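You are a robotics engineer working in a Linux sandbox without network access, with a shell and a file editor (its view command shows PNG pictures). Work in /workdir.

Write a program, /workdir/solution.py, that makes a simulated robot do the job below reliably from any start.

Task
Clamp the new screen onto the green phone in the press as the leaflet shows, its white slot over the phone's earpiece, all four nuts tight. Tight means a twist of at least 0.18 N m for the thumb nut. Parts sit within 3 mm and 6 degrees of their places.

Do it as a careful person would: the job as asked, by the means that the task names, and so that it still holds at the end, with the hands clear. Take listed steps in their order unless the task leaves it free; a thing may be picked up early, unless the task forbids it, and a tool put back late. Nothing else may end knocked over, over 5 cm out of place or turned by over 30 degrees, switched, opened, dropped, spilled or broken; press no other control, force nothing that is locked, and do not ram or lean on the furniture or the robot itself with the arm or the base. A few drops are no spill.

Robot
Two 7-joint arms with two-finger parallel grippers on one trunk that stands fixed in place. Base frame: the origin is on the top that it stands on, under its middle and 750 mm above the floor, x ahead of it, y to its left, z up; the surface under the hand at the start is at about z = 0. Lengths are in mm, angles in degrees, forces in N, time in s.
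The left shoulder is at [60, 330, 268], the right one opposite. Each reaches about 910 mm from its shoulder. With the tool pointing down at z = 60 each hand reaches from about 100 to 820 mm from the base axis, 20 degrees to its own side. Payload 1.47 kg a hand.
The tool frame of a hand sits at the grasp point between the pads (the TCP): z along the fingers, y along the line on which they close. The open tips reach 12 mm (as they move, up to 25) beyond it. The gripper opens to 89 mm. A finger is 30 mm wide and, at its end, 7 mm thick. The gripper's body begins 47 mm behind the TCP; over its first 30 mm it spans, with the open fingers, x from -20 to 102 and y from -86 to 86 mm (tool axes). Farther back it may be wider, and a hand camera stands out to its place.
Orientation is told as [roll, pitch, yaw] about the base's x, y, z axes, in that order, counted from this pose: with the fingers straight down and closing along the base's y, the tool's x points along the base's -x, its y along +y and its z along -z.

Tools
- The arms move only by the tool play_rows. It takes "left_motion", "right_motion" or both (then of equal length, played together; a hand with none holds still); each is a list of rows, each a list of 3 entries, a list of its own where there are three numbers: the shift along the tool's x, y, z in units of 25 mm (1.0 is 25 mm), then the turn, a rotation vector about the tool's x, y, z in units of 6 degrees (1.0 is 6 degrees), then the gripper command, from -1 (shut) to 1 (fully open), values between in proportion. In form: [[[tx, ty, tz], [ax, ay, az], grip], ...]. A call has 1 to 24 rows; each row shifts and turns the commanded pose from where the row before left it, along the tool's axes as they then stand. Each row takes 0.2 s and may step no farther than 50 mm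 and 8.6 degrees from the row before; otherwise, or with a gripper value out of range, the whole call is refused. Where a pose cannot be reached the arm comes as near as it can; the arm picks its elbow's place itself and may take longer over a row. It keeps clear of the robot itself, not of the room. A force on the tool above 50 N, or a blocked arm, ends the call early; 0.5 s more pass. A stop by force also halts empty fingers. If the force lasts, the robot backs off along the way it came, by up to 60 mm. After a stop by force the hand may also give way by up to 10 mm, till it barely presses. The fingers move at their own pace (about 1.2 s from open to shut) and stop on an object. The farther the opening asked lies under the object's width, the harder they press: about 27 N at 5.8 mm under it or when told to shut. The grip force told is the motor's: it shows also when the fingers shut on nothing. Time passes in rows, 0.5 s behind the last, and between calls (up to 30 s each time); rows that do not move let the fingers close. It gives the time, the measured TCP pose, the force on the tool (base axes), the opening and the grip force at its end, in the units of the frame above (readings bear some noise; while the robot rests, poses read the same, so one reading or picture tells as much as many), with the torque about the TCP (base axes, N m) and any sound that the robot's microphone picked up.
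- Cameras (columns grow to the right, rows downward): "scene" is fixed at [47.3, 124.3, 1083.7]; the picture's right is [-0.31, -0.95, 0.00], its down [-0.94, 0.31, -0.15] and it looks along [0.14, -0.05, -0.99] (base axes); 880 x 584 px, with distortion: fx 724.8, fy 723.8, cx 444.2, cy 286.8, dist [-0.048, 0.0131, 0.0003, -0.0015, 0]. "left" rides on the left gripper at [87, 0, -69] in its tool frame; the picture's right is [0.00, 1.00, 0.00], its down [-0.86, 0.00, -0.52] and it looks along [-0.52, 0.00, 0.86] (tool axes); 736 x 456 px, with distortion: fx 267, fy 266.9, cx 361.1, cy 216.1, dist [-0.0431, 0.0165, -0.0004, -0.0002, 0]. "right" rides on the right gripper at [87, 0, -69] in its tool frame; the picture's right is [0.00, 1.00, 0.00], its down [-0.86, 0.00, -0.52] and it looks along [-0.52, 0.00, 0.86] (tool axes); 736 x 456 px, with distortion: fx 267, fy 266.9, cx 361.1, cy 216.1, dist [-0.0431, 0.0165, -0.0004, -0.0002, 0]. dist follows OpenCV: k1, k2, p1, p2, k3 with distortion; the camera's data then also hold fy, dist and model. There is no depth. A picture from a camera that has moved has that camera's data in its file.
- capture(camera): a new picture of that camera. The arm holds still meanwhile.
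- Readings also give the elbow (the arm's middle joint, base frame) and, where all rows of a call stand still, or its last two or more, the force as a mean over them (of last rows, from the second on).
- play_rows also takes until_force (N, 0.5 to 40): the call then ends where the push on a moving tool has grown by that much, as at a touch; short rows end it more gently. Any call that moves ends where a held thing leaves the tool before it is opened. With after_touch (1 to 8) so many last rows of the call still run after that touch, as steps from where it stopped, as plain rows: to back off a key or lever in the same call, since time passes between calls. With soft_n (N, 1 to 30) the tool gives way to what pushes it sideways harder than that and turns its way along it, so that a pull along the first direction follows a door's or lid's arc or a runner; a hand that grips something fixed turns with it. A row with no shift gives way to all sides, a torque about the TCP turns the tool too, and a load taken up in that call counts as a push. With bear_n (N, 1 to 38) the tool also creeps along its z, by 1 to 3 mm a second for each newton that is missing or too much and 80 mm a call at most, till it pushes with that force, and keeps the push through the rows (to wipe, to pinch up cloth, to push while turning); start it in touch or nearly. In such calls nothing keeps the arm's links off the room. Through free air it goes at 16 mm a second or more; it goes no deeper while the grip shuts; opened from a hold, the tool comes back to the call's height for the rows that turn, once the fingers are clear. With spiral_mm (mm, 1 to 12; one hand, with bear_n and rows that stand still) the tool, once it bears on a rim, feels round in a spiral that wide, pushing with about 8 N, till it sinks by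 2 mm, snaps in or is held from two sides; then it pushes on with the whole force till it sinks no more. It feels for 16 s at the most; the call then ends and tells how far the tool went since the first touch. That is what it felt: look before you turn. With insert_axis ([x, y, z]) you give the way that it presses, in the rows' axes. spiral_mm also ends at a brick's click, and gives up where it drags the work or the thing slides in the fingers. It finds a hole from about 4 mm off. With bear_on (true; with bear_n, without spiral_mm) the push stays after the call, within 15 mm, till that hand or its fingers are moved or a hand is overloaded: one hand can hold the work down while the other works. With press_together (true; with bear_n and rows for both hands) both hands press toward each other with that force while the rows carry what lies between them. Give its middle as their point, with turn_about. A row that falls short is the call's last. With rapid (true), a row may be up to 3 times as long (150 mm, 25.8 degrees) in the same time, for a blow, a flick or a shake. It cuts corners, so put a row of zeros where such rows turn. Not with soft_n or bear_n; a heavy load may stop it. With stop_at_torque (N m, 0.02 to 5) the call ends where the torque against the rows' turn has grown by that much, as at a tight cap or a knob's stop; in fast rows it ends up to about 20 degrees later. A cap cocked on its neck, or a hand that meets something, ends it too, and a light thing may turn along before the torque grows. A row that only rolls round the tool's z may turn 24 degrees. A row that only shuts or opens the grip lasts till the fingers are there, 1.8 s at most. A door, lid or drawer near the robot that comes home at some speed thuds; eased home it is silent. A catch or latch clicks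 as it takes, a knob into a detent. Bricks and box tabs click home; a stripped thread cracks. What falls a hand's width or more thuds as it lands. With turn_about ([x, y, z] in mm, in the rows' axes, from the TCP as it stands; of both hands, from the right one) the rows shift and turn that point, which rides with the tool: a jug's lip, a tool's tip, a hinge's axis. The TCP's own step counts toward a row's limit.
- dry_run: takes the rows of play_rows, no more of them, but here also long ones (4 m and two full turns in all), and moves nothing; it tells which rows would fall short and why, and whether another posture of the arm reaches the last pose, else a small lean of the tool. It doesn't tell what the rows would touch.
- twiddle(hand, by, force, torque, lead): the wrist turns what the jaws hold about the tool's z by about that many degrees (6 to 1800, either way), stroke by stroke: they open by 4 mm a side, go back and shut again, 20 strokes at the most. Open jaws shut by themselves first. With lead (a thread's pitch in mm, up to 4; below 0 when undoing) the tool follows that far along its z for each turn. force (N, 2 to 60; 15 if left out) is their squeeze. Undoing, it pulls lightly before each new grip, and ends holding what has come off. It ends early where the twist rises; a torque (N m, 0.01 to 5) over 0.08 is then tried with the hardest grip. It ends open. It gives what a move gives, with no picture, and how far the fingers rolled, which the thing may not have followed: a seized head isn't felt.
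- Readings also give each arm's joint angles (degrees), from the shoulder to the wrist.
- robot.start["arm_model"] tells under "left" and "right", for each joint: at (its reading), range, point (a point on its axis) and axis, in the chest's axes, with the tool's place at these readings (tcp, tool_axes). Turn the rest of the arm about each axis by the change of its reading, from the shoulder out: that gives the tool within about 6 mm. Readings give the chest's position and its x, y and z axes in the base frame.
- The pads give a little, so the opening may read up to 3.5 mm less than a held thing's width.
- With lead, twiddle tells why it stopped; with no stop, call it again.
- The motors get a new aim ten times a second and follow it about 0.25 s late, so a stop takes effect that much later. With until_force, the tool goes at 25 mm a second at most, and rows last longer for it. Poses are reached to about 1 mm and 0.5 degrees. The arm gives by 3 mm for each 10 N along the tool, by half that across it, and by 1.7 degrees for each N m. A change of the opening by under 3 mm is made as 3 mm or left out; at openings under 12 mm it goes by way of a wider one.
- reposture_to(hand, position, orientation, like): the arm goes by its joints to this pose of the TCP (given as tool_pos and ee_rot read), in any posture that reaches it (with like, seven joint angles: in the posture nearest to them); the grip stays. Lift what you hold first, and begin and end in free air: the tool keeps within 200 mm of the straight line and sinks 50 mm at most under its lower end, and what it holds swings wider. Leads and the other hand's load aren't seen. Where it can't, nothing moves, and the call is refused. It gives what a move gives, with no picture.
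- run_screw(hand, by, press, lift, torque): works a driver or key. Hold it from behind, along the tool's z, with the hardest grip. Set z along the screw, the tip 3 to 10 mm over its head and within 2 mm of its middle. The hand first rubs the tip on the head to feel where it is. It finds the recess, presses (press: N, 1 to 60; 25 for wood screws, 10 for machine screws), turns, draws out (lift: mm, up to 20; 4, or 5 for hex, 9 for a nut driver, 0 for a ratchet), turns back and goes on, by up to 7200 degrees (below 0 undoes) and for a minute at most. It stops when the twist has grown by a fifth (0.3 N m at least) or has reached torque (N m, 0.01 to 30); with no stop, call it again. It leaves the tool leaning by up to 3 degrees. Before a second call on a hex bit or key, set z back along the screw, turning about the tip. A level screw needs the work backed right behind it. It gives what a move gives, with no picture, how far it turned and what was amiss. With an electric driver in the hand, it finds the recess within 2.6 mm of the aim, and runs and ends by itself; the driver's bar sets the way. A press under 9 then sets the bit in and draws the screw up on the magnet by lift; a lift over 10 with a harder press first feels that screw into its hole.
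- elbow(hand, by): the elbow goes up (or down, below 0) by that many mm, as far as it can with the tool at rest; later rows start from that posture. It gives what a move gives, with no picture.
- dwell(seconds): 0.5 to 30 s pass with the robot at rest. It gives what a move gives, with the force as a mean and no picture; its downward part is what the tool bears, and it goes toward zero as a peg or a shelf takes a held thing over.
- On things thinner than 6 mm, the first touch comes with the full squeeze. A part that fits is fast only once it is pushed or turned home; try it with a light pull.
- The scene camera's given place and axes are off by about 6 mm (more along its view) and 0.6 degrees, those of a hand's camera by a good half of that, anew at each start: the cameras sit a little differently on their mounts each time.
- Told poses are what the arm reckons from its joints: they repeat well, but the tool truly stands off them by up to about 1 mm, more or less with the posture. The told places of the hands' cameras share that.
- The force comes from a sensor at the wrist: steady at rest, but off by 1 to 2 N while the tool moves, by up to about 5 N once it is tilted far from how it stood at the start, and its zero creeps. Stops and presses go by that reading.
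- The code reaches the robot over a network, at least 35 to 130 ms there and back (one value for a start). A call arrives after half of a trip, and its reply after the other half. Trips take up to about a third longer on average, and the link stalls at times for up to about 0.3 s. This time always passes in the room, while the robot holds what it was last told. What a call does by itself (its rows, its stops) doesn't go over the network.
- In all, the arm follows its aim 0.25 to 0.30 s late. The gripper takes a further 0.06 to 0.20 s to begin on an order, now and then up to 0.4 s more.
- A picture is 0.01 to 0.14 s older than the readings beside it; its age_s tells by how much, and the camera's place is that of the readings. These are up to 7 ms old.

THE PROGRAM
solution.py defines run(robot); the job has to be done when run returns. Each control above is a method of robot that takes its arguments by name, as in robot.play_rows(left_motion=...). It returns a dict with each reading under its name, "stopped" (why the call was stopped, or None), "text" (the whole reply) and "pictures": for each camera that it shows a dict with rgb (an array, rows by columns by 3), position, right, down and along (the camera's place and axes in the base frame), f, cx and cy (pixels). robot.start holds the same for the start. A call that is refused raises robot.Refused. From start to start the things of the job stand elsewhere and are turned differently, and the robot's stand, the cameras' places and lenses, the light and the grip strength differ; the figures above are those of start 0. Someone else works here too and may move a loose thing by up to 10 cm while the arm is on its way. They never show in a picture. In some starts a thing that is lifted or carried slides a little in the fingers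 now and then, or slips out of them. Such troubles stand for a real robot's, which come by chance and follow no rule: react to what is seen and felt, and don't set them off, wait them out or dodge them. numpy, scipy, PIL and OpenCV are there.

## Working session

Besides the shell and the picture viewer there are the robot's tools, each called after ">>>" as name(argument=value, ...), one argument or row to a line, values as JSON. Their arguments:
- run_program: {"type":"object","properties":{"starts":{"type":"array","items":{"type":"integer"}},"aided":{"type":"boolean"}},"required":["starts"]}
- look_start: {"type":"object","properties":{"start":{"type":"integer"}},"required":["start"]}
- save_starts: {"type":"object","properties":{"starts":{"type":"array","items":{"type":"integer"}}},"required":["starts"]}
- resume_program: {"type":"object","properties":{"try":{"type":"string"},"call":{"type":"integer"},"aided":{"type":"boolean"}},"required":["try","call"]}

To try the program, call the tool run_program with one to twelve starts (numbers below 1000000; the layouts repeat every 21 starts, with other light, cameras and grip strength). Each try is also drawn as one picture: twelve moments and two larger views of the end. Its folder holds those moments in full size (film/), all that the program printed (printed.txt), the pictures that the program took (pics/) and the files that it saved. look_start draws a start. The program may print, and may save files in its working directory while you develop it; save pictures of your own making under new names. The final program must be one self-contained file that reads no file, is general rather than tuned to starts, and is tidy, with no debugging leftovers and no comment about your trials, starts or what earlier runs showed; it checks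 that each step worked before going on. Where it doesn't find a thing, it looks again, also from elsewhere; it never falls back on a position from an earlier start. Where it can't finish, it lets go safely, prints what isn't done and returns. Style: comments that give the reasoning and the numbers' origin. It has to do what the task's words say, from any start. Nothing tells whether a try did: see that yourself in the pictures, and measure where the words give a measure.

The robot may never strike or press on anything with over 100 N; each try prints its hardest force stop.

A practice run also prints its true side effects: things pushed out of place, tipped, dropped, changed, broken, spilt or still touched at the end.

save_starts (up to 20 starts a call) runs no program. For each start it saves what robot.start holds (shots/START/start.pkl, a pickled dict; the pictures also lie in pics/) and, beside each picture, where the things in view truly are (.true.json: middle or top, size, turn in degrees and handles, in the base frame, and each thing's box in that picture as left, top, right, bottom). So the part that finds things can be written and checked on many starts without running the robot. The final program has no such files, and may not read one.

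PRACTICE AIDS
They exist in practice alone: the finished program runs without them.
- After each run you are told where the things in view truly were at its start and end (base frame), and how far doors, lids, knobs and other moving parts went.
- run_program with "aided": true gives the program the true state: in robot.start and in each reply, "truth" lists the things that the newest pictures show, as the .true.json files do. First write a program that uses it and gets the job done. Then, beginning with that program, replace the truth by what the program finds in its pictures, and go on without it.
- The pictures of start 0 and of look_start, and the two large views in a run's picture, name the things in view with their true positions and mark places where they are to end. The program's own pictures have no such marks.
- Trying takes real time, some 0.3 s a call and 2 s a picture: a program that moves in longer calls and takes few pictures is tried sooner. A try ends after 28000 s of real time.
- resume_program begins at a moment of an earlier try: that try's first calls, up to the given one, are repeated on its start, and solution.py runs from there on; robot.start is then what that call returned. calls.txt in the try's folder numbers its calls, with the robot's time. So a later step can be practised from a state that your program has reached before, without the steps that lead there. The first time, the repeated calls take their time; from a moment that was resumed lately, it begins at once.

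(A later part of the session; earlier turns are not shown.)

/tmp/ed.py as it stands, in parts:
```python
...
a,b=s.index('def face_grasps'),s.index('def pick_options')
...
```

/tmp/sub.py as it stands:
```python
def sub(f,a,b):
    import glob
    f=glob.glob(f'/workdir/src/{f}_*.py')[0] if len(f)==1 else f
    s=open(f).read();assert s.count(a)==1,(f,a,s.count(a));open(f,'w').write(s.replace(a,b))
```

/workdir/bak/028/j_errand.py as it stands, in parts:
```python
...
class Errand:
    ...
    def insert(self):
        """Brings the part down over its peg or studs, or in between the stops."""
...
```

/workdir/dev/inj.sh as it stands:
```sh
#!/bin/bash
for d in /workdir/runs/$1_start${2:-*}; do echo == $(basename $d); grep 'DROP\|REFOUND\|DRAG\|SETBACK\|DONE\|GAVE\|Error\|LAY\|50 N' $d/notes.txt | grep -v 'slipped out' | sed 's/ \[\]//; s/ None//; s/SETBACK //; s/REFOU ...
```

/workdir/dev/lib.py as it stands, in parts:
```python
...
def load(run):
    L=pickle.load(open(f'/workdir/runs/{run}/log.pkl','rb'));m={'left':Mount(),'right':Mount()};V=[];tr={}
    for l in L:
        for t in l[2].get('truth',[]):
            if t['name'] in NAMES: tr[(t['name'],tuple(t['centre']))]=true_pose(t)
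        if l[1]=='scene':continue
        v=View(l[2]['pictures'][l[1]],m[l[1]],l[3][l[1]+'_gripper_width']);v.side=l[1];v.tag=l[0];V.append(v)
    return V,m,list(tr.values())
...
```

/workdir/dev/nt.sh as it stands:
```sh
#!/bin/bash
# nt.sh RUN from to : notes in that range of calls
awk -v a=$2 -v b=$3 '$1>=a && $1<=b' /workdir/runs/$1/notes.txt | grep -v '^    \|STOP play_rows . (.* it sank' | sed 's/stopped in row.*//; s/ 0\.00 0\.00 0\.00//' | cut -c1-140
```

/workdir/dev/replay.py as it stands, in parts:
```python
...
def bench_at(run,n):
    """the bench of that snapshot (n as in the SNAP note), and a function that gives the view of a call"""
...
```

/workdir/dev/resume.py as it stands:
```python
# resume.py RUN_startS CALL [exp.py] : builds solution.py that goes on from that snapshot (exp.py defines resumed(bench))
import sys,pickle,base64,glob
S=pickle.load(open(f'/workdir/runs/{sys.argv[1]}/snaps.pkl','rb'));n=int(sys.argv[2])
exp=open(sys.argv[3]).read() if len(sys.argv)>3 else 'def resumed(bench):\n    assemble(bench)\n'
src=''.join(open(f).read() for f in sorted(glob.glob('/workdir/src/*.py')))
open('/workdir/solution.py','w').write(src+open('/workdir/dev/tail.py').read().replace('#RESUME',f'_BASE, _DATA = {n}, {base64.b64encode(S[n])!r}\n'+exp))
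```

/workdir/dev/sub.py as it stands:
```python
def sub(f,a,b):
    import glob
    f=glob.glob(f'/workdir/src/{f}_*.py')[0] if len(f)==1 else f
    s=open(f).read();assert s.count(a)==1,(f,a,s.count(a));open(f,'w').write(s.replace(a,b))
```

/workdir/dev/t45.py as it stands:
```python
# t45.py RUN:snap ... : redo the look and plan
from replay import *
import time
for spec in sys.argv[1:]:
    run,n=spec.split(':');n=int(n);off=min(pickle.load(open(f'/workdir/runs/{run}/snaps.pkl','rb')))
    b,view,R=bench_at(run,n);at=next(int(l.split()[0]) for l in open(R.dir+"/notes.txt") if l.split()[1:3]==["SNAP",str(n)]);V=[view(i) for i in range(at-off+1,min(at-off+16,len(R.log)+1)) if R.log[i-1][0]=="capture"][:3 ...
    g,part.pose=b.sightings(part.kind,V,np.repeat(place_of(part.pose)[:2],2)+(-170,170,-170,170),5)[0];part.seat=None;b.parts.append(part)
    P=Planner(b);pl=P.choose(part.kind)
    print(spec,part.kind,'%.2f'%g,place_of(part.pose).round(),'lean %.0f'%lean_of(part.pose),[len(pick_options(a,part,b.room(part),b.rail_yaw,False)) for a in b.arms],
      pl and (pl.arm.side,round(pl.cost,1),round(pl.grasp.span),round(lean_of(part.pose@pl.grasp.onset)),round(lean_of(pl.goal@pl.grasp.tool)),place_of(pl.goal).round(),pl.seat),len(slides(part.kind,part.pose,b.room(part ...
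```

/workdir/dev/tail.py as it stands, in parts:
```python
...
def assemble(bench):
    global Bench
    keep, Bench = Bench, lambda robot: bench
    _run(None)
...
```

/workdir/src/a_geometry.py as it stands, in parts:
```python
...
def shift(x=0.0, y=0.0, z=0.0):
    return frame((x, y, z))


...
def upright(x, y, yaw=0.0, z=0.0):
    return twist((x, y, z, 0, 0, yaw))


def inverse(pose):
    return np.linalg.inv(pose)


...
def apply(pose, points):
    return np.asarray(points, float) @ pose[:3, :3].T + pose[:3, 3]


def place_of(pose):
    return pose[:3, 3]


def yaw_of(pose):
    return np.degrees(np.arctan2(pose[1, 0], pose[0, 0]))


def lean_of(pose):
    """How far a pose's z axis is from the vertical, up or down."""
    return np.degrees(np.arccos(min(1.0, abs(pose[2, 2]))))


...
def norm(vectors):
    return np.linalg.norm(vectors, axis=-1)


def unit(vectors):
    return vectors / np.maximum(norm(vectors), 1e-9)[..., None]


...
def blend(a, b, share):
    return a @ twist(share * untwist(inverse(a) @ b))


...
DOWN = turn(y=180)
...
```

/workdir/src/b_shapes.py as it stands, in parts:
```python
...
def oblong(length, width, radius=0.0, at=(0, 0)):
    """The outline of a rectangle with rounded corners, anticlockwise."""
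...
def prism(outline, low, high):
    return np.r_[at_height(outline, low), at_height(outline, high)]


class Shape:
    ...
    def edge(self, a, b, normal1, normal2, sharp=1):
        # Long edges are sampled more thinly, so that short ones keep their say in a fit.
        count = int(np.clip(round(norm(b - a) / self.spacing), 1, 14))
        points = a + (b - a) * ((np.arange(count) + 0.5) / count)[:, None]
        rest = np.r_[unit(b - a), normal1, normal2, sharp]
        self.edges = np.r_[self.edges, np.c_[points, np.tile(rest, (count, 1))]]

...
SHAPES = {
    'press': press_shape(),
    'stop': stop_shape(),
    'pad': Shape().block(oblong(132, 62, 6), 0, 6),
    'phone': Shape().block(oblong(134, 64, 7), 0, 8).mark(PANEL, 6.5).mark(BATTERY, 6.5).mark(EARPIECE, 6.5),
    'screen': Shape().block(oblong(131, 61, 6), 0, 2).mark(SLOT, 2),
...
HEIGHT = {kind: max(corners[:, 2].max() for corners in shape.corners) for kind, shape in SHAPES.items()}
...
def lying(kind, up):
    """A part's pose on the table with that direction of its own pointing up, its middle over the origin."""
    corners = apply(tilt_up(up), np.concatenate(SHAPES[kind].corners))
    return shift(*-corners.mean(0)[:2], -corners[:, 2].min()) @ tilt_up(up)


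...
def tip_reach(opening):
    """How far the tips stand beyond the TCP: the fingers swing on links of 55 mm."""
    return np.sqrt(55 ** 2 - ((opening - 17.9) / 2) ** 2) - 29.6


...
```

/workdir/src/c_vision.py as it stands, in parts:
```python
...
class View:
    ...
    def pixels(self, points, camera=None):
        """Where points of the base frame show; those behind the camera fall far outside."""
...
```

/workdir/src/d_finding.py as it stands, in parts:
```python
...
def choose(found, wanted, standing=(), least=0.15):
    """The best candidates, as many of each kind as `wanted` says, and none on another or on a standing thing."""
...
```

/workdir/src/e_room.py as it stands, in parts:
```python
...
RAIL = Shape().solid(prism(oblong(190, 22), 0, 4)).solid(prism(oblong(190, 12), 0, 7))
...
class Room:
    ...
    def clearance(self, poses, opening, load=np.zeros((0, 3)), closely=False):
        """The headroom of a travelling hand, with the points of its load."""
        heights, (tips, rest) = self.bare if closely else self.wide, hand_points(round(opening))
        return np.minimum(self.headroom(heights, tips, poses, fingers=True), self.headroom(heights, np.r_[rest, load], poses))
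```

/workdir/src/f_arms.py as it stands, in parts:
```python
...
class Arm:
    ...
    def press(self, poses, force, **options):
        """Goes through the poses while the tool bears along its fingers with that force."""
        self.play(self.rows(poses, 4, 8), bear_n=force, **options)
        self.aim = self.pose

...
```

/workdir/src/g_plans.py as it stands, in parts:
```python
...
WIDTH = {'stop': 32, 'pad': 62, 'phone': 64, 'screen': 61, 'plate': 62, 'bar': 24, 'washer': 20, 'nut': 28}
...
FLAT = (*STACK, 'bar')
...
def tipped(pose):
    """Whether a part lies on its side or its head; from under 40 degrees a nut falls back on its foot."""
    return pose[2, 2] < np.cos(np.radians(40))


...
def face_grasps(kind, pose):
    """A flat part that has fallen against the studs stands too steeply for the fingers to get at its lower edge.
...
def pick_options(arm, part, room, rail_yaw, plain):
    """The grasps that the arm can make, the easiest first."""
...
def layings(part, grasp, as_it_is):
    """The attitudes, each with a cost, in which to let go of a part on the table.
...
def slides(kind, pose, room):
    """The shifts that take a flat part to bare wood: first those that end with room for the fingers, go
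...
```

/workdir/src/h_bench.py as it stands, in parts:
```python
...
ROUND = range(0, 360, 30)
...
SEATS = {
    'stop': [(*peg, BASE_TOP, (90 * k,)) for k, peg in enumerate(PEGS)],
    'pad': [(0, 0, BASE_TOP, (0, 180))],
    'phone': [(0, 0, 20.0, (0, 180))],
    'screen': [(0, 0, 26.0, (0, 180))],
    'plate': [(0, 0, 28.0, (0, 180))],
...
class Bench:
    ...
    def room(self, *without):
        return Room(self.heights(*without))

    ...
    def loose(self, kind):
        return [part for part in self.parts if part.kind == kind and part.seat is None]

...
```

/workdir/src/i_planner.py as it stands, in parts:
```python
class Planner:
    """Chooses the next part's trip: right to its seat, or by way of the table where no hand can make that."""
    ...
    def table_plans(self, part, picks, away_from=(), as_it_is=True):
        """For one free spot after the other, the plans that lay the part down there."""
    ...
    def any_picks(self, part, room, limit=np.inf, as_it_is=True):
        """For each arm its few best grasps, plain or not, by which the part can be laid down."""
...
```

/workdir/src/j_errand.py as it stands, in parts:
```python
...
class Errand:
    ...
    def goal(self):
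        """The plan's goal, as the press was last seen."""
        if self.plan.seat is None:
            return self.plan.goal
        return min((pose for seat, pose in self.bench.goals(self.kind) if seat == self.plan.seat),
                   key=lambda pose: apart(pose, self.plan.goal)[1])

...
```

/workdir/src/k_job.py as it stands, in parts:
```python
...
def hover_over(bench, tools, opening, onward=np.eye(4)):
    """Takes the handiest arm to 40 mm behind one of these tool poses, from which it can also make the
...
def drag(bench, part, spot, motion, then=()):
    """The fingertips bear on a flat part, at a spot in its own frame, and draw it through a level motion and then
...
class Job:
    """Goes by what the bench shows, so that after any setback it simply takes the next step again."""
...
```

```bash
cd /workdir/dev && export OMP_NUM_THREADS=1 && cat replay.py | head -40; cat > t50.py <<'E'
from replay import *
run,n=sys.argv[1].split(':');n=int(n)
b,view,R=bench_at(run,n);kind=sys.argv[2]
P=Planner(b)
for part in b.loose(kind):
    print(place_of(part.pose).round(),lean_of(part.pose),yaw_of(part.pose))
    G=face_grasps(kind,part.pose);print('face',len(G),[len(list(layings(part,g,False))) for g in G][:10])
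    print('picks',[len(pick_options(a,part,b.room(part),b.rail_yaw,False)) for a in b.arms])
    picks=P.any_picks(part,b.room(part),np.inf,False);print({a.side:[round(p.cost,1) for p in v] for a,v in picks.items()})
    print([len(x) for x in P.table_plans(part,picks,(),False)])
pl=P.choose(kind);print(pl and (pl.arm.side,pl.part.kind,pl.cost,place_of(pl.goal),lean_of(pl.goal),lean_of(pl.goal@pl.grasp.tool)))
E
python3 t50.py 049_start314:528 bar; python3 t50.py 049_start314:551 bar; cat ../src/e_room.py
```

```text
from lib import *
import lib
class End(BaseException): pass
class Replay:
    """Gives back a recorded run's replies; raises End at call `upto`."""
    class Refused(Exception): pass
    def __init__(s,run,upto=10**9):
        s.dir=glob.glob(f'/workdir/runs/{run}*')[0] if '_' not in run else '/workdir/runs/'+run
        s.start,s.log=pickle.load(open(s.dir+'/rec.pkl','rb'));s.i=0;s.upto=upto;s.truth=None
        for c,p in (s.start.get('pictures') or {}).items():
            if os.path.exists(f'{s.dir}/pics/000_{c}.png'): p['rgb']=s.pic(0,c)
    def pic(s,n,c):
        if n:
            fs=sorted((f for f in os.listdir(s.dir+'/pics') if f.endswith('.png') and not f.startswith('000')),key=lambda f:int(f.split('_')[0]))
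            f=fs[::-1][sum(l[0]=='capture' for l in s.log[n:])];assert c in f
        else: f=f'000_{c}.png'
        return np.ascontiguousarray(cv2.imread(f'{s.dir}/pics/{f}')[...,::-1])
    def reply(s,i):
        n,k,r=s.log[i-1]
        if n=='capture': r=dict(r,pictures={c:dict(p,rgb=s.pic(i,c)) for c,p in r['pictures'].items()})
        return r
    def __getattr__(s,name):
        def f(**k):
            if s.i>=min(len(s.log),s.upto): raise End
            n,k0,r=s.log[s.i]
            if n!=name: print('DIVERGED at',s.i+1,n,name);raise End
            s.i+=1
            if isinstance(r,str): raise s.Refused(r)
            s.truth=r.get('truth',s.truth)
            return s.reply(s.i)
        return f
def locals_at_end(f):
    """runs f; on any exception gives {function name: locals}"""
    import traceback
    try: f()
    except BaseException as e:
        tb=e.__traceback__;out={}
        while tb: out[tb.tb_frame.f_code.co_name]=tb.tb_frame.f_locals;tb=tb.tb_next
        print('ended by',type(e).__name__,e);return out
def bench_at(run,n):
[370. 198.  50.] 89.27604216189637 86.55437307052604
face 30 [2, 2, 2, 2, 2, 2, 2, 2, 2, 2]
picks [16, 16]
{'right': [np.float64(2.0), np.float64(2.0), np.float64(2.8), np.float64(2.8), np.float64(2.8), np.float64(2.8), np.float64(3.5), np.float64(3.5)], 'left': [np.float64(2.0), np.float64(2.0), np.float64(2.8), np.float64(2.8), np.float64(2.8), np.float64(2.8), np.float64(3.5), np.float64(3.5)]}
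[0, 0, 0, 0, 0, 0, 0, 0, 0, 0, 0, 0, 0, 0, 0, 0]
None
[350. 126.  33.] 88.91559607414014 87.27234610162796
face 30 [2, 2, 2, 2, 2, 2, 2, 2, 2, 2]
picks [22, 22]
{'right': [np.float64(2.1), np.float64(2.1), np.float64(2.9), np.float64(2.9), np.float64(3.6), np.float64(3.6), np.float64(3.7), np.float64(4.0)], 'left': [np.float64(2.0), np.float64(2.0), np.float64(2.8), np.float64(2.8), np.float64(3.5), np.float64(3.5), np.float64(3.5), np.float64(3.5)]}
[0, 0, 0, 0, 0, 0, 0, 0, 0, 0, 0, 0, 0, 0, 0, 0]
None


# --------------------------------------------------------------------------------------
# The room that is free: a map of heights over the table.
# --------------------------------------------------------------------------------------

CELL = 2.0
CELLS = grid(TABLE, CELL)
# What can't be seen over counts as this tall: the leaflet's top, the tallest thing within reach.
TALL = 265.0
# The camera mast, measured in the pictures: a round foot and a pole. Between them a plate points
# ahead and overhangs the table; a map can't hold that, so it is kept as a box, grown by 5 mm.
MAST = (Shape().solid(prism(disc(98), 0, 90)).solid(prism(oblong(70, 32, at=(-22, 0)), 0, TALL))
        .solid(prism(oblong(190, 52, at=(-18, 2)), 0, 0.1)))
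OVERHANG = np.array([(-118, -29, 85), (82, 33, 110)])
# An arm's foot: a thin flange under a column. As dry_run tells, the robot keeps its fingers 85 mm from a
# column's axis from 31 mm up; only tips that reach in under that get nearer.
FOOT = Shape().solid(prism(disc(128), 0, 14)).solid(prism(disc(96), 0, TALL))
# The screen's stand is a foot with two ribs, and the washers' rail a strip on a foot, of which only
# the part counts that the fingers could meet.
STAND = functools.reduce(Shape.solid, (prism(oblong(106, 46), 0, 4), *(prism(oblong(10, 40, at=(x, 0)), 0, 12) for x in (42, -42))), Shape())
RAIL = Shape().solid(prism(oblong(190, 22), 0, 4)).solid(prism(oblong(190, 12), 0, 7))
COLUMNS, BERTH, BERTH_FROM = ((60, 330), (60, -330)), 87.0, 29.0


def cells_of(points):
    return (points[..., :2] - (TABLE[0], TABLE[2])) / CELL


def stamp(heights, things):
    """A copy of the map with the things, each a (shape, pose), standing on it."""
    heights = heights.copy()
    for shape, pose in things:
        for corners in shape.corners:
            points, mask = apply(pose, corners), np.zeros(heights.shape, np.uint8)
            fill(mask, cells_of(points)[:, ::-1])
            np.maximum(heights, mask * np.float32(points[:, 2].max()), out=heights)
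    return heights


def carve(views, things):
    """The heights of whatever else stands on the table, the things being known.

    A point is free if views see bare wood or a known thing through it.
    """
    clear = []
    for view in views:
        bare = np.maximum(view.colour('wood') > 0.8, cv2.dilate(view.cover(things), np.ones((7, 7))))
        # Small patches don't count: print and shiny metal can have the wood's colour too.
        clear.append(view.open_view * cv2.morphologyEx(bare, cv2.MORPH_OPEN, np.ones((11, 11))))
    levels = (2, 20, 32, 46, 62, 80, 100, 125, 155, 190, 225, TALL)
    heights, solid = np.zeros(CELLS.shape[:2], np.float32), True
    for low, high in zip(levels, levels[1:]):
        votes = sum(sample(image, view.pixels(CELLS + (0, 0, low))) for view, image in zip(views, clear))
        solid = solid & (votes < (0.9 if low == levels[0] else 1.9))
        heights[solid] = high
    return heights


def wary(heights, things):
    """Shiny metal mirrors the wood, so carving can cut a tall thing short. The heights are trusted only
    where a hand has to go, within 120 mm of the things; elsewhere all that stands counts as TALL."""
    far = ndimage.distance_transform_edt(stamp(np.zeros_like(heights), things) == 0) * CELL > 120
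    return np.where(far & (heights > 0), TALL, heights).astype(np.float32)


def lean_leaflets(heights):
    """Cuts the leaflets down to their true shape: from a long straight foot they lean back at 60 degrees."""
    x = CELLS[:, 0, 0]
    deep = ndimage.minimum_filter1d(heights > 0, 40, axis=0, origin=-20) & (x > 400)[:, None]
    front = np.where(deep.any(0), x[deep.argmax(0)], 0)
    usual = ndimage.median_filter(front, 101)
    runs, count = ndimage.label((abs(front - usual) <= 6) & (front > 410) & (front < 590))
    for run in range(1, count + 1):
        columns = np.flatnonzero(runs == run)
        if len(columns) * CELL > 100:
            span = slice(max(columns[0] - 8, 0), columns[-1] + 9)
            foot = front[columns].min()
            heights[x >= foot, span] = np.minimum(8 + np.tan(np.radians(60)) * (x[x >= foot, None] - foot), TALL)
    return heights


def open_ends(heights):
    """Where the wood ends along a straight line right across the map, the table ends. A hand may
    reach out over that edge, though nothing can be laid down there."""
    taken = (heights[30:280] > 0).mean(0)
    for side in (1, -1):
        for column in np.flatnonzero((taken[::side][3:] > 0.97) & (taken[::side][:-3] < 0.3)) + 3:
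            beyond = heights[:, ::side][:, column - 3:column + 45]
            beyond[beyond == TALL] = 0.1
    return heights


def wall_up(heights):
    """Behind the farthest wood in view stands the room's wall, which no hand gets over."""
    heights[np.flatnonzero((heights == 0).sum(1) > 15).max():] = 1000
    return heights


def widen(heights, by):
    size = 2 * int(np.ceil(by / CELL)) + 1
    return cv2.dilate(heights, cv2.getStructuringElement(cv2.MORPH_ELLIPSE, (size, size)))


def lattice(xs, ys, zs):
    return np.array(list(itertools.product(xs, ys, zs)), float)


@functools.lru_cache(maxsize=None)
def hand_points(opening):
    """Points on the fingers' ends, and on the rest of the hand and the wrist, in the tool frame."""
    tips, rest = [], []
    for k, (low, high) in enumerate(finger_sections(opening)):
        for share in (0, 0.25, 0.5, 0.75, 1) if k == 1 else (0, 0.5):
            half, inner, outer, z = np.add(low, share * np.subtract(high, low))
            ys = np.linspace(inner, outer, 2 if share % 0.5 else 3 if k < 2 else 4)
            (tips if k < 2 else rest).append(lattice(np.linspace(-half, half, 7 if k < 2 and share in (0, 0.5) else 3), np.r_[ys, -ys], [z]))
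    rest.append(lattice(np.linspace(-36, 36, 5), np.linspace(-52, 52, 7), (-47, -100, -150)))
    rest.append(lattice(np.linspace(50, 104, 4), (-22, 0, 22), (-50, -95)))
    rest += [at_height(disc(84, sides=12), z) for z in (-190, -230, -270)]
    return np.concatenate(tips), np.concatenate(rest)


def underside(kind):
    """Points on a part, near enough to each other that no stud on the widened map gets between them."""
    corners = np.concatenate(SHAPES[kind].corners)
    low, high = corners.min(0), corners.max(0)
    return lattice(*(np.linspace(a, b, int((b - a) / 18) + 2) for a, b in zip(low, high)))


# From this far behind a grasp the camera sees all of a part between the fingers.
HOVER = 75.0


def placed(points, poses):
    """The points in each of the poses."""
    return points @ np.swapaxes(poses[:, :3, :3], 1, 2) + poses[:, None, :3, 3]


def heights_at(heights, places):
    cells = np.clip(cells_of(places).round().astype(int), 0, np.array(heights.shape) - 1)
    return heights[cells[..., 0], cells[..., 1]]


class Room:
    """Tells how far a hand is from what stands on the table."""

    def __init__(self, heights):
        self.bare, self.near, self.wide = heights, widen(heights, 3), widen(heights, 10)

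    def headroom(self, heights, points, poses, duck=False, fingers=False):
        """For each pose, how far the points stay above the map; below 0 they are in something.

        Only what ducks may be under the overhang or a column's berth: all else has to be free to go straight up.
        """
        places = placed(points, poses)
        covered = ((places > OVERHANG[0]) & (places < OVERHANG[1]))[..., :3 if duck else 2].all(-1)
        ground = np.maximum(heights_at(heights, places), covered * OVERHANG[1, 2])
        for x, y in COLUMNS if fingers else ():
            ground[(np.hypot(places[..., 0] - x, places[..., 1] - y) < BERTH) & (places[..., 2] > BERTH_FROM * duck)] = TALL
        return (places[..., 2] - ground).min(1)

    def fits(self, poses, width, play, tight=False):
        """Whether a hand can come along its fingers to these poses and close on that width from so much
        play on each side: the fingers closely, the rest with room."""
        (tips, rest), (closing, _) = hand_points(round(width + 2 * play)), hand_points(round(width + play))
        free = np.ones(len(poses), bool)
        for back in (0, 5, 10, 18, 30, 45, 60, HOVER):
            way, duck = backed(poses[free], back), back < HOVER
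            free[free] = ((self.headroom(self.bare if tight else self.near, np.r_[tips, closing], way, duck, True) > -0.5)
                          & (self.headroom(self.near if tight else self.wide, rest, way, duck) > 4))
        return free

    def clearance(self, poses, opening, load=np.zeros((0, 3)), closely=False):
        """The headroom of a travelling hand, with the points of its load."""
        heights, (tips, rest) = self.bare if closely else self.wide, hand_points(round(opening))
        return np.minimum(self.headroom(heights, tips, poses, fingers=True), self.headroom(heights, np.r_[rest, load], poses))
```

```bash
cd /workdir && python3 - <<'E'
import sys; sys.path.insert(0,'dev')
from sub import sub
sub('d','''# The directions, in a part's own axes, that can point up once it has tumbled and come to rest: the faces of
# its hull that have its weight over them. The other parts are too flat to stay on anything but a face,
# unless they lean on the studs.
LEANING = ((0, 0, 1), (0, 0.7, 1), (0, 1.7, 1), (0, 6, 1), (0.5, 0, 1))
RESTS = {'nut': ((0, 0, 1), (0, 0, -1), (1, 0, 0), (1, 0, 1)),
''','''# The directions, in a part's own axes, that can point up once it has tumbled and come to rest: the faces of
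# its hull that have its weight over them. The other parts are too flat to stay on anything but a face,
# unless they lean on the press.
LEANING = ((0, 0.7, 1), (0, 1.7, 1), (0, 6, 1), (0.5, 0, 1))
RESTS = {'nut': ((0, 0, 1), (0, 0, -1), (1, 0, 0), (1, 0, 1)), 'bar': ((0, 0, 1), (0, 1, 0)), 'washer': ((0, 0, 1), (0, 1, 0)),
''')
sub('d','''    rough, steps = [], np.diag((3, 3, 3, 8, 8, 8) if kind in RESTS else (3, 3, 3, 6, 3, 3))
    for place, rest in itertools.product(places, (lying(kind, up) for up in RESTS.get(kind, LEANING if leaning else LEANING[:1]))):
''','''    rough, steps = [], np.diag((3, 3, 3, 6, 3, 3) if kind in FLAT else (3, 3, 3, 8, 8, 8))
    ups = RESTS.get(kind, ((0, 0, 1),)) + LEANING * (leaning and kind not in ('nut', 'stop'))
    for place, rest in itertools.product(places, (lying(kind, up) for up in ups)):
''')
sub('g','''    """A flat part that has fallen against the studs stands too steeply for the fingers to get at its lower edge.
    They take it by its faces, 14 mm down from its upper edge. The hand may stand up to 36 degrees steeper
    than the part, which then swings in line with the fingers."""
    found, half, width = [], SHAPES[kind].corners[0].max(0), HEIGHT[kind]
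    for out in np.array([(1, 0, 0), (-1, 0, 0), (0, 1, 0), (0, -1, 0)]) if kind in FLAT else ():''','''    """A flat part that has fallen on its edge, or against the studs, stands too steeply for the fingers to get at its
    lower edge. They take it by its faces, up to 14 mm down from its upper edge. The hand may stand up to 36 degrees
    steeper than the part, which then swings in line with the fingers."""
    found, half, width, depth = [], SHAPES[kind].corners[0].max(0), HEIGHT[kind], min(14, 0.4 * WIDTH[kind])
    for out in np.array([(1, 0, 0), (-1, 0, 0), (0, 1, 0), (0, -1, 0)]) if kind not in ('nut', 'stop') else ():''')
sub('g','''* half - 7 * out, np.c_[-along, (0, 0, 1), -out])
            span = width / np.cos(np.radians(cant)) + 14 * np.tan(np.radians(cant))''','''* half - depth / 2 * out, np.c_[-along, (0, 0, 1), -out])
            span = width / np.cos(np.radians(cant)) + depth * np.tan(np.radians(cant))''')
sub('g','shift(z=7 - tip_reach(width))','shift(z=depth / 2 - tip_reach(width))')
sub('g','for short in (30, 42)]','for short in (30, 40, 50)]')
E
cd dev; export OMP_NUM_THREADS=1; python3 t50.py 049_start314:528 bar; python3 t50.py 049_start314:551 bar; python3 t45.py 049_start314:488 049_start314:463 049_start314:559; cd ..; dev/inj.sh 049 300 120 | tail -42 | cut -c1-110
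```

```text
[370. 198.  50.] 89.27604216189637 86.55437307052604
face 30 [3, 3, 3, 3, 3, 3, 3, 3, 3, 3]
picks [16, 24]
{'right': [np.float64(2.0), np.float64(2.0), np.float64(2.8), np.float64(2.8), np.float64(2.8), np.float64(2.8), np.float64(3.5), np.float64(3.5)], 'left': [np.float64(2.0), np.float64(2.0), np.float64(2.8), np.float64(2.8), np.float64(2.8), np.float64(2.8), np.float64(3.5), np.float64(3.5)]}
[16, 16, 6, 16, 24, 11, 126, 32, 113, 112, 35, 66, 53, 192, 176, 32]
('left', 'bar', np.float64(4.405685707149807), array([342.  , 101.4 ,   9.19]), np.float64(50.0), np.float64(40.00000000000001))
[350. 126.  33.] 88.91559607414014 87.27234610162796
face 30 [3, 3, 3, 3, 3, 3, 3, 3, 3, 3]
picks [24, 24]
{'right': [np.float64(2.1), np.float64(2.1), np.float64(2.8), np.float64(2.9), np.float64(3.6), np.float64(3.6), np.float64(3.6), np.float64(3.8)], 'left': [np.float64(2.0), np.float64(2.0), np.float64(2.8), np.float64(2.8), np.float64(3.5), np.float64(3.5), np.float64(3.5), np.float64(3.5)]}
[16, 16, 16, 130, 116, 20, 33, 110, 68, 191, 4, 176, 73, 116, 12, 15]
('left', 'bar', np.float64(4.16734869388838), array([342.  , 101.4 ,   9.19]), np.float64(50.0), np.float64(40.00000000000001))
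049_start314:488 bar 0.68 [189. 158.  12.] lean 90 [22, 22] ('left', np.float64(4.6), 12, 0, 40, array([364.,  99.,   9.]), None) 72 2s
049_start314:463 bar 0.77 [231. 169.  12.] lean 90 [12, 12] ('left', np.float64(4.1), 12, 0, 40, array([364.,  99.,   9.]), None) 35 3s
049_start314:559 bar 0.78 [362.  80.  19.] lean 90 [30, 30] ('left', np.float64(4.1), 12, 7, 40, array([360.,  95.,   9.]), None) 34 3s
== 049_start300
97 the stop is not where it was
104 stop [33 -73 0] 0 0.85 [[[45 -74 10.0] 0 0]]
116 the left hand did not get where it should (stopped in row 8 (left hand): the held thing left the
130 stop [108 -189 0] 0 0.86 [[[115 -180 10.0] 0 0]]
147 there is no free way for the left hand
193 there is no free way for the left hand
222 there is no free way for the right hand
225 there is no free way for the right hand
240 the left hand did not get where it should (stopped in row 7 (left hand): the held thing left the
248 stop [104 -79 0] 0 0.83 [[[111 -69 10.0] 0 0]]
262 the left hand did not get where it should (stopped in row 1 (left hand): the held thing left the
269 stop [374 130 24] 17.4 0.79 [[[363 122 30] 17 14.0]]
426*bar 435 bar [265 -54 0] 0 0.82 [[[266 -54 6.0] 180 0]]
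447*bar 456 bar [325 -84 0] 0 0.89
468*bar 477 bar [268 -54 5.9] 6.5 0.80 [[[268 -53 13.0] 8 0]]
510*bar 519 bar [328 -75 0] 0 0.82 [[[328 -75 6.0] 180 0]]
531*bar 540 bar [267 -44 0] 0 0.83 [[[267 -44 6.0] 180 0]]
583*bar 592 bar [340 -48 22] 89 0.79 [[[339 -54 22] 91 0]]
766 the left hand did not get where it should (stopped in row 2 (left hand): the held thing left the
773 nut [263 -175 14.1] 90 0.51 [[[268 -162 13.0] 90 -4.0]]
778 the nut is not where it was
785 nut [270 -154 14.1] 90 0.79 [[[268 -162 13.0] 90 -4.0]]
791 bar [406 -126 0] 0 0.83 [[[406 -126 6.0] 0 0]]
822*washer 831 washer [418 -92 0] 0 0.85 [[[419 -92 2.0] 180 0]]
865*washer 874 washer [272 -35 0] 0 0.87 [[[273 -35 2.0] 0 0]]
902*washer 911 washer [201 -4.9 0] 0 0.91 [[[201 -5.0 2.0] 0 0]]
1008*washer 1017 washer [199 84 0] 0 0.89
1051*nut 1060 nut [386 -42 16.0] 180 0.85 [[[268 -162 13.0] 90 -4.0]]
1103*nut 1118 nut [184 -164 14.1] 90 0.73 [[[268 -162 13.0] 90 -4.0]]
1145 nut [285 -101 0] 0 0.86 [[[285 -101 8.0] 0 0]]
1157*nut 1166 nut [190 -7.6 0] 0 0.90 [[[191 -8.0 8.0] 0 0]]
1185*nut 1194 nut [189 -8.0 0] 0 0.90 [[[190 -8.0 8.0] 0 0]]
1206*nut 1243 a nut is nowhere to be seen
1264 nut [407 -80 5.7] 45 0.51 [[[237 52 15.0] 141 -3.0]]
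1286 nut [239 -72 0] 0 0.87 [[[237 52 15.0] 141 -3.0]]
1298*nut 1307 nut [211 43 16.0] 180 0.83 [[[237 52 15.0] 141 -3.0]]
1329 nut [412 -73 0] 0 0.88 [[[237 52 15.0] 141 -3.0]]
1341*nut 1347 GAVE UP
```

```bash
cd /workdir && dev/inj.sh 049 305 120 | tail -32 | cut -c1-110; dev/nt.sh 049_start300 1206 1246
```

```text
446 bar [234 15.5 26] 88 0.70 [[[240 16.0 26] 90 14.0]]
472*bar 481 bar [445 106 0] 0 0.86 [[[445 105 6.0] 180 0]]
493*bar 502 bar [360 73 61] 31 0.79 [[[363 73 66] 150 53]]
537 no hand can take the bar
544 bar [234 15.6 26] 88 0.75 [[[240 16.0 26] 90 14.0]]
549 DRAG bar [0.04 -4.8] [-35 -61 0] 0 -17.2 [[[240 16.0 26] 90 14.0] [[360 72 44] 180 38]]
559 bar [211 -13.4 0] 0 0.94
594*bar 603 bar [187 65 0] 0 0.83 [[[187 65 6.0] 0 0]]
650*washer 659 washer [365 -174 2.1] 6.7 0.76 [[[365 -174 4.0] 10 -1.0]]
670*washer 679 washer [290 -63 0] 0 0.92 [[[290 -63 2.0] 0 0]]
693*washer 708 washer [493 28 0] 0 0.89 [[[493 28 2.0] 180 0]]
722*washer 731 washer [413 -25 0] 0 0.86 [[[413 -25 2.0] 0 0]]
771*washer 780 washer [294 6.9 50] 0 2 0.79 [[[294 6.0 52] 0 50]]
791*washer 800 washer [182 92 0] 0 0.88 [[[182 91 2.0] 0 0]]
841 the fingers did not get hold of the washer
849 washer [363 -175 1.5] 12.3 0.81 [[[363 -174 4.0] 10 -1.0]]
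865 the left hand did not get where it should (stopped in row 7 (left hand): the force on the tool c
873 washer [363 -175 1.9] 14.6 0.78 [[[363 -174 4.0] 10 -1.0]]
882 the left hand did not get where it should (stopped in row 6 (left hand): the force on the tool c
890 washer [363 -175 2.0] 14.6 0.79 [[[363 -174 4.0] 10 -1.0]]
907 the fingers did not get hold of the washer
915 washer [362 -176 1.1] 11.9 0.79 [[[362 -175 4.0] 11 -1.0]]
915 no hand can take the washer
921 washer [362 -176 1.5] 14.5 0.76 [[[362 -175 4.0] 11 -1.0]]
931 the right hand did not get where it should (stopped in row 6 (right hand): the force on the tool
939 washer [362 -176 2.0] 13.0 0.76 [[[362 -175 4.0] 11 -1.0]]
964 washer [362 -176 1.9] 15.4 0.80 [[[362 -175 4.0] 11 -1.0]]
989 washer [362 -176 1.8] 12.7 0.80 [[[362 -175 4.0] 11 -1.0]]
1014 washer [362 -176 2.1] 14.4 0.79 [[[362 -175 4.0] 11 -1.0]]
1023 the left hand did not get where it should (stopped in row 6 (left hand): the force on the tool 
1031 washer [362 -176 2.2] 16.0 0.79 [[[362 -175 4.0] 11 -1.0]]
1035 GAVE UP
1206 DROP nut 6 10 [262 37 103] [[[237 52 15.0] 141 -3.0]]
1208 SETBACK the nut slipped out of the fingers
1208 SNAP 1197
1215 sightings [0.50 241 45 5.7 45] [0.02 262 37 55 0.00] [0.00 262 37 58 0.00]
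1237 sightings [0.56 237 52 16.0 -0.00] [0.00 362 129 28 90] [0.00 306 138 26 81]
1243 sightings [0.25 247 53 5.7 45] [0.02 373 93 62 0.00] [0.00 280 115 54 0.00]
1243 SETBACK a nut is nowhere to be seen
1243 SNAP 1232
1243 PLAN nut right [386 -42 16.0] None 6.2 45 31 [28 27 -5.6 123 52 62 -148]
```

```bash
cd /workdir && dev/nt.sh 049_start305 830 990 | grep -v 'SNAP\|sightings\|neighb' | cut -c1-130 | head -50; cat dev/zoom.py | head -20
```

```text
830 press [0.21 0.03 0.10] -0.34 0.53
830 placed [0.56 0.13 -0.04 0.16 0.13 -0.03] 0.71
830 PLAN washer right [365 -174 2.1] None 2.1 6.7 0.00 [30 4.3 0.37 150 -11.5 30 -46]
834 follow [0.06 0.16 0.03] 0.89 0.00
837 follow [0.57 -0.26 0.11] 0.81 0
839 grip -8.5 [-0.10 1.1 0.40]
841 SETBACK the fingers did not get hold of the washer
849 REFOUND washer [363 -175 1.5] 12.3 None 0.81 [[[363 -174 4.0] 10 -1.0]]
849 PLAN washer left [363 -175 1.5] None 4.6 12.3 0.00 [54 33 2.6 109 15.4 31 118]
859 follow [0.37 -0.48 0.10] 0.87 0.00
862 follow [-0.01 -0.20 0.06] 0.83 0
865 SETBACK the left hand did not get where it should (
873 REFOUND washer [363 -175 1.9] 14.6 None 0.78 [[[363 -174 4.0] 10 -1.0]]
873 PLAN washer left [363 -175 1.9] None 1.6 14.6 0.00 [53 31 5.1 114 10.6 22 -36]
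877 follow [0.02 0.43 0.03] 0.85 0.00
880 follow [0.28 -0.02 0.07] 0.83 0
882 SETBACK the left hand did not get where it should (
890 REFOUND washer [363 -175 2.0] 14.6 None 0.79 [[[363 -174 4.0] 10 -1.0]]
890 PLAN washer right [363 -175 2.0] None 2.1 14.6 0.00 [31 6.2 2.1 147 -19.6 37 -36]
900 follow [-0.88 -0.06 0.00] 0.92 0.00
903 follow [0.37 0.90 0.09] 0.75 0
905 grip -8.0 [0.10 1.1 5.4]
907 SETBACK the fingers did not get hold of the washer
915 REFOUND washer [362 -176 1.1] 11.9 None 0.79 [[[362 -175 4.0] 11 -1.0]]
915 SETBACK no hand can take the washer
921 REFOUND washer [362 -176 1.5] 14.5 None 0.76 [[[362 -175 4.0] 11 -1.0]]
921 PLAN washer right [362 -176 1.5] None 9.2 14.5 0.00 [28 4.2 3.2 150 -26 34 103]
925 follow [0.04 -0.29 -0.25] 0.83 0.00
928 follow [0.23 -0.08 -0.31] 0.81 0
931 SETBACK the right hand did not get where it should (
939 REFOUND washer [362 -176 2.0] 13.0 None 0.76 [[[362 -175 4.0] 11 -1.0]]
939 PLAN washer left [362 -176 2.0] None 3.6 13.0 0.00 [54 32 5.0 114 3.1 22 70]
949 follow [0.48 -0.08 -0.12] 0.85 0.00
952 follow [0.49 -0.90 -0.39] 0.70 0
954 grip -7.1 [-0.70 -1.7 3.8]
956 SETBACK the fingers did not get hold of the washer
964 REFOUND washer [362 -176 1.9] 15.4 None 0.80 [[[362 -175 4.0] 11 -1.0]]
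964 PLAN washer right [362 -176 1.9] None 5.2 15.4 0.00 [30 4.7 4.1 150 -26 35 135]
974 follow [-0.30 0.44 -0.09] 0.85 0.00
977 follow [0.33 -0.15 -0.12] 0.72 0
979 grip -7.6 [-1.3 2.5 1.8]
981 SETBACK the fingers did not get hold of the washer
989 REFOUND washer [362 -176 1.8] 12.7 None 0.80 [[[362 -175 4.0] 11 -1.0]]
989 PLAN washer left [362 -176 1.8] None 5.8 12.7 0.00 [53 33 4.1 110 14.1 29 -148]
# zoom.py half RUN:call,call ... : crops round the press in those captures
from replay import *
ims=[];half=float(sys.argv[1])
for spec in sys.argv[2:]:
    run,calls=spec.split(':');S=sorted(pickle.load(open(f'/workdir/runs/{run}/snaps.pkl','rb')));off=S[0]
    for n in map(int,calls.split(',')):
        b,view,R=bench_at(run,max(s for s in S if s<=n and s>0))
        while R.log[n-off-1][0]!='capture': n+=1
        v=view(n-off);c=v.pixels(apply(b.press.pose,(0,0,35)));r=half*267/norm(place_of(v.pose)-apply(b.press.pose,(0,0,35)))
        M=np.array([[200/r,0,200-c[0]*200/r],[0,200/r,200-c[1]*200/r]]);im=cv2.warpAffine(v.rgb,M,(400,400),flags=cv2.INTER_CUBIC)[...,::-1].copy()
        cv2.putText(im,f'{run[-3:]}:{n}',(5,20),0,.6,(0,255,0),2);ims.append(im)
w=4 if len(ims)%4==0 else 3
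while len(ims)%w: ims.append(ims[0]*0)
cv2.imwrite('/tmp/v.png',np.vstack([np.hstack(ims[i:i+w]) for i in range(0,len(ims),w)]))
```

```bash
cd /workdir/dev && export OMP_NUM_THREADS=1 && cat > zp.py <<'E'
# zp.py half x,y,z RUN:call,call ... : crops round a point, with the supports drawn
from replay import *
ims=[];half=float(sys.argv[1]);P=np.array(eval(sys.argv[2]),float)
for spec in sys.argv[3:]:
    run,calls=spec.split(':');S=sorted(pickle.load(open(f'/workdir/runs/{run}/snaps.pkl','rb')));off=S[0]
    for n in map(int,calls.split(',')):
        b,view,R=bench_at(run,max(s for s in S if s<=n and s>0))
        while R.log[n-off-1][0]!='capture': n+=1
        v=view(n-off);c=v.pixels(P);r=half*267/norm(place_of(v.pose)-P)
        M=np.array([[200/r,0,200-c[0]*200/r],[0,200/r,200-c[1]*200/r]]);im=cv2.warpAffine(v.rgb,M,(400,400),flags=cv2.INTER_CUBIC)[...,::-1].copy()
        for sh,pose in b.supports.values():
            for cs in sh.corners:
                q=v.pixels(apply(pose,cs[len(cs)//2:]))@M[:,:2].T+M[:,2]
                if abs(q).max()<3000: cv2.polylines(im,[q.round().astype(np.int32)],True,(0,0,255),1)
        cv2.putText(im,f'{run[-3:]}:{n}',(5,20),0,.6,(0,255,0),2);ims.append(im)
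w=4 if len(ims)%4==0 else 3
while len(ims)%w: ims.append(ims[0]*0)
cv2.imwrite('/tmp/v.png',np.vstack([np.hstack(ims[i:i+w]) for i in range(0,len(ims),w)]))
E
python3 zp.py 45 363,-175,3 049_start305:834,843,846
```

```text
(no output)
```

View /tmp/v.png

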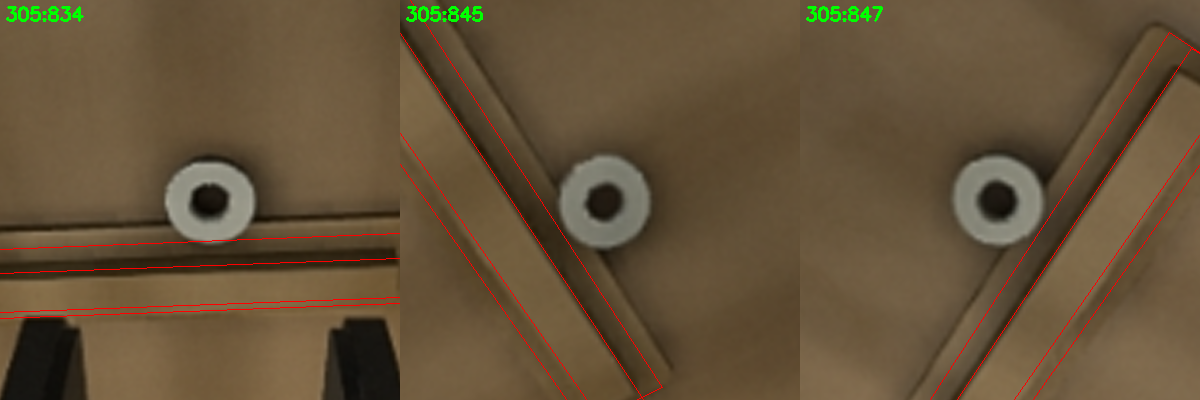

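```bash
cd /workdir && python3 - <<'E'
import sys; sys.path.insert(0,'dev')
from sub import sub
sub('e','''# The screen's stand is a foot with two ribs, and the washers' rail a strip on a foot, of which only
# the part counts that the fingers could meet.''','''# The screen's stand is a foot with two ribs, and the washers' rail a strip on a foot. The strip counts
# 3 mm lower than it is, as the fingers have to reach down close beside it.''')
sub('e','prism(oblong(190, 22), 0, 4)','prism(oblong(196, 30), 0, 3.5)')
sub('d',"'nut': ((0, 0, 1), (0, 0, -1), (1, 0, 0), (1, 0, 1)), 'bar'","'nut': ((0, 0, 1), (0, 0, -1), (1, 0, 0), (1, 0, 1)), 'bar'")
sub('d',"LEANING = ((0, 0.7, 1), (0, 1.7, 1), (0, 6, 1), (0.5, 0, 1))","LEANING = ((0, 0.7, 1), (0, 1.7, 1), (0, 6, 1), (0.5, 0, 1), (0, 0.7, -1))")
sub('d',"LEANING * (leaning and kind not in ('nut', 'stop'))","LEANING * (leaning and kind != 'stop')")
sub('k','''    """The fingertips bear on a flat part, at a spot in its own frame, and draw it through a level motion and then
    through some small shifts. It follows only roughly, and has to be looked for."""
    room, top = bench.room(part), apply(part.pose, (*spot, HEIGHT[part.kind]))
    tools = np.array([upright(*top[:2], yaw_of(part.pose) + yaw, top[2]) @ DOWN @ shift(z=-tip_reach(30)) for yaw in (90, -90)])
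    ways = np.array([[blend(tool, motion @ tool, share) for share in (0, 0.5, 1)] for tool in tools])
    arm, tool = hover_over(bench, tools[[room.clearance(way, 30, closely=True).min() > -12 for way in ways]], 30, motion)
''','''    """The fingertips bear on a part's top at a spot, and draw it through a level motion and then through
    some small shifts. It follows only roughly, and has to be looked for."""
    room, (gap, yaws) = bench.room(part), (30, (90, -90)) if part.kind in FLAT else (6, ROUND)
    tools = np.array([upright(*spot[:2], yaw_of(part.pose) + yaw, spot[2]) @ DOWN @ shift(z=-tip_reach(gap)) for yaw in yaws])
    ways = np.array([[blend(tool, motion @ tool, share) for share in (0, 0.5, 1)] for tool in tools])
    arm, tool = hover_over(bench, tools[[room.clearance(way, gap, closely=True).min() > -12 for way in ways]], gap, motion)
''')
sub('k','''    """A flat part that leans on something, or lies close by it, offers the pads too little of its edges.
    It is drawn onto bare wood by its lower half."""
    downhill = -unit(part.pose[2, :2]) * min(lean_of(part.pose), WIDTH[part.kind] / 5)
    for slide in slides(part.kind, part.pose, bench.room(part))[:6]:
        with contextlib.suppress(OutOfReach):
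            return drag(bench, part, downhill, slide)
''','''    """A part that leans on something, or lies close by it, offers the pads too little of its sides.
    It is drawn onto bare wood, a flat one by its lower half."""
    corners = apply(part.pose, np.concatenate(SHAPES[part.kind].corners))
    spot = (*corners.mean(0)[:2], corners[:, 2].max())
    if part.kind in FLAT and not tipped(part.pose):
        spot = apply(part.pose, (*-unit(part.pose[2, :2]) * min(lean_of(part.pose), WIDTH[part.kind] / 5), HEIGHT[part.kind]))
    for slide in slides(part.kind, part.pose, bench.room(part))[:6]:
        with contextlib.suppress(OutOfReach):
            return drag(bench, part, spot, slide)
''')
sub('k',"    spot = apply(inverse(level) @ goal, end)[0], 0\n","    spot = apply(part.pose, (apply(inverse(level) @ goal, end)[0], 0, HEIGHT[part.kind]))\n")
sub('k',"if stubborn and kind in FLAT:","if stubborn:")
sub('k',"till 30 steps in a row","till 45 steps in a row")
sub('k',"idle < 30","idle < 45")
sub('g',"that take a flat part to bare wood","that take a part to bare wood")
sub('g',"# The parts that are stacked between the stops, and all that are flat enough to be slid.","# The parts that are stacked between the stops, and all the long flat ones.")
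E
cd dev; export OMP_NUM_THREADS=1; python3 t45.py 049_start300:1197; grep SNAP ../runs/049_start305/notes.txt | awk '$1>=825 && $1<=875' | tr '\n' ' '; cat > e_to2.py <<'E'
def resumed(bench):
    keep=Job.undone;kind=KIND
    Job.undone=lambda self:(u for u in keep(self) if list(SEATS).index(u[0])<=list(SEATS).index(kind))
    if 'rail' in bench.supports: bench.supports['rail']=RAIL,bench.supports['rail'][1]
    for p in bench.loose(kind): p.stubborn=STUB
    assemble(bench)
E
```

```text
049_start300:1197 nut 0.74 [232.  53.  21.] lean 35 [2, 4] ('right', np.float64(6.7), 28, 80, 31, array([409., -82.,  20.]), None) 30 3s
830 SNAP 830 841 SNAP 841 849 SNAP 849 865 SNAP 865 873 SNAP 873 
```

```bash
cd /workdir && sed "s/KIND/'washer'/; s/STUB/False/" dev/e_to2.py > /tmp/e.py && python3 dev/resume.py 049_start305 830 /tmp/e.py
```

```text
(no output)
```

>>> resume_program(
  try="049_start305",
  call=830,
  aided=true,
)

```text
start 305: the program ran to its end; ended at 1432 s after 61 calls; force stops 0; side effects: none; picture: runs/050_start305/film.png
truly, at the start (base frame, mm): press base middle [321.0, 64.0, 32.0], turned 14.0 degrees; corner stop middle [248.0, -67.0, 10.0], turned -123.0 degrees; corner stop middle [136.0, -9.0, 10.0], turned 113.0 degrees; corner stop middle [161.0, -69.0, 10.0], turned -117.0 degrees; corner stop middle [136.0, 143.0, 10.0], turned 122.0 degrees; silicone pad middle [465.0, -142.0, 3.0], turned -93.0 degrees; screenless phone middle [187.0, 267.0, 4.0], turned -83.0 degrees; new screen middle [354.0, 280.0, 13.0], turned -90.0 degrees; press plate middle [458.0, 409.0, 5.0], turned -81.0 degrees; clamp bar middle [83.0, -153.0, 6.0], turned 105.0 degrees; clamp bar middle [344.0, -141.0, 6.0], turned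 -81.0 degrees; thick washer middle [242.0, -197.0, 12.0], turned -90.0 degrees; thick washer middle [292.0, -197.0, 12.0], turned -90.0 degrees; thick washer middle [342.0, -197.0, 12.0], turned -90.0 degrees; thick washer middle [392.0, -197.0, 12.0], turned -90.0 degrees; thumb nut middle [151.0, 60.0, 8.0], turned 49.0 degrees
truly, at the end (base frame, mm): press base middle [320.0, 63.0, 32.0], turned 15.0 degrees; corner stop middle [264.0, 14.0, 24.0], turned -167.0 degrees; corner stop middle [377.0, 111.0, 24.0], turned 15.0 degrees; corner stop middle [394.0, 49.0, 24.0], turned -77.0 degrees; corner stop middle [247.0, 76.0, 24.0], turned 104.0 degrees; silicone pad middle [321.0, 62.0, 17.0], turned -165.0 degrees; screenless phone middle [321.0, 63.0, 24.0], turned -165.0 degrees; new screen middle [321.0, 63.0, 27.0], turned -165.0 degrees; press plate middle [320.0, 62.0, 33.0], turned -164.0 degrees; clamp bar middle [282.0, 53.0, 44.0], turned 15.0 degrees; clamp bar middle [360.0, 73.0, 44.0], turned 15.0 degrees; thick washer middle [270.0, 99.0, 52.0], turned -159.0 degrees; thick washer middle [294.0, 6.0, 52.0], turned -79.0 degrees; thick washer middle [372.0, 27.0, 52.0], turned 112.0 degrees; thick washer middle [347.0, 119.0, 52.0], turned -98.0 degrees; thumb nut middle [299.0, 163.0, 8.0], turned -16.0 degrees
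The screen is clamped on the phone, and all four nuts are tight.
```

```bash
cd /workdir && ls runs | tail -3 && grep -v 'SNAP\|sightings\|neighb' runs/050_start305/notes.txt | cut -c1-130 | head -40
```

```text
049_start310
049_start314
050_start305
830 PLAN washer right [365 -174 2.1] None 2.1 6.7 0.00 [30 4.3 0.37 150 -11.5 30 -46]
834 follow [0.10 -0.00 0.07] 0.85 0.00
837 follow [0.18 0.12 0.07] 0.87 0
839 grip -8.5 [-0.10 1.2 1.6]
841 SETBACK the fingers did not get hold of the washer
849 REFOUND washer [365 -176 1.6] 16.0 None 0.78 [[[364 -175 4.0] 11 -1.0]]
854 DRAG washer [365 -175 8.2] [-10.4 39 0.00] 0.00 -1.8 [[[270 99 52] 0 50] [[294 6.0 52] 0 50] [[372 27 52] 0 50] [[364 -175 4.0
855 dragged [356 -135 29] [0.20 -0.60 4.2] [[[270 99 52] 0 50] [[294 6.0 52] 0 50] [[372 27 52] 0 50] [[358 -143 2.0] 0 0.00]] [[[
864 REFOUND washer [358 -143 0.00] 0.00 None 0.83 [[[358 -143 2.0] 0 0.00]]
864 PLAN washer right [358 -143 0.00] 0 0.57 0.00 0.00 [31 3.5 0.70 153 -0.11 23 32]
868 follow [-0.30 -0.18 0.00] 0.93 0.00
871 follow [0.94 0.07 0.00] 0.85 0
875 grip -0.40 [-0.90 -0.50 6.8]
876 follow [-0.37 0.32 0.00] 0.78 0
878 held [-0.08 -0.06 -0.11 0.13 0.59 -0.00] 0.78
878 press [0.49 -0.01 -0.43] 0.31 0.64
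880 held [-0.07 -0.10 -0.15 -0.19 0.59 -0.00] 0.85
880 press [-0.24 0.12 0.04] 0.34 0.63
882 down [0.41 0.10 13.2] [-0.10 1.2 -0.10] True
883 STOP play_rows 2 (right hand): it sank and bears again, or is held from two sides; the commanded pose is now the measured one
883 spiral [0.52 -0.58 0.70] stopped in row 2 (right hand): it sank and bears again, or is held from two sides; the commanded pose
884 down [0.67 -0.55 1.1] [-1.9 0.20 -0.60] False
887 press [0.49 0.23 0.07] 0.77 0.68
887 placed [0.01 -0.92 0.36 -0.18 -0.21 -0.02] 0.73
891 DONE
cpu 6
```

```bash
cd /workdir && sed "s/KIND/'bar'/; s/STUB/False/" dev/e_to2.py > /tmp/e.py && python3 dev/resume.py 049_start314 463 /tmp/e.py
```

```text
(no output)
```

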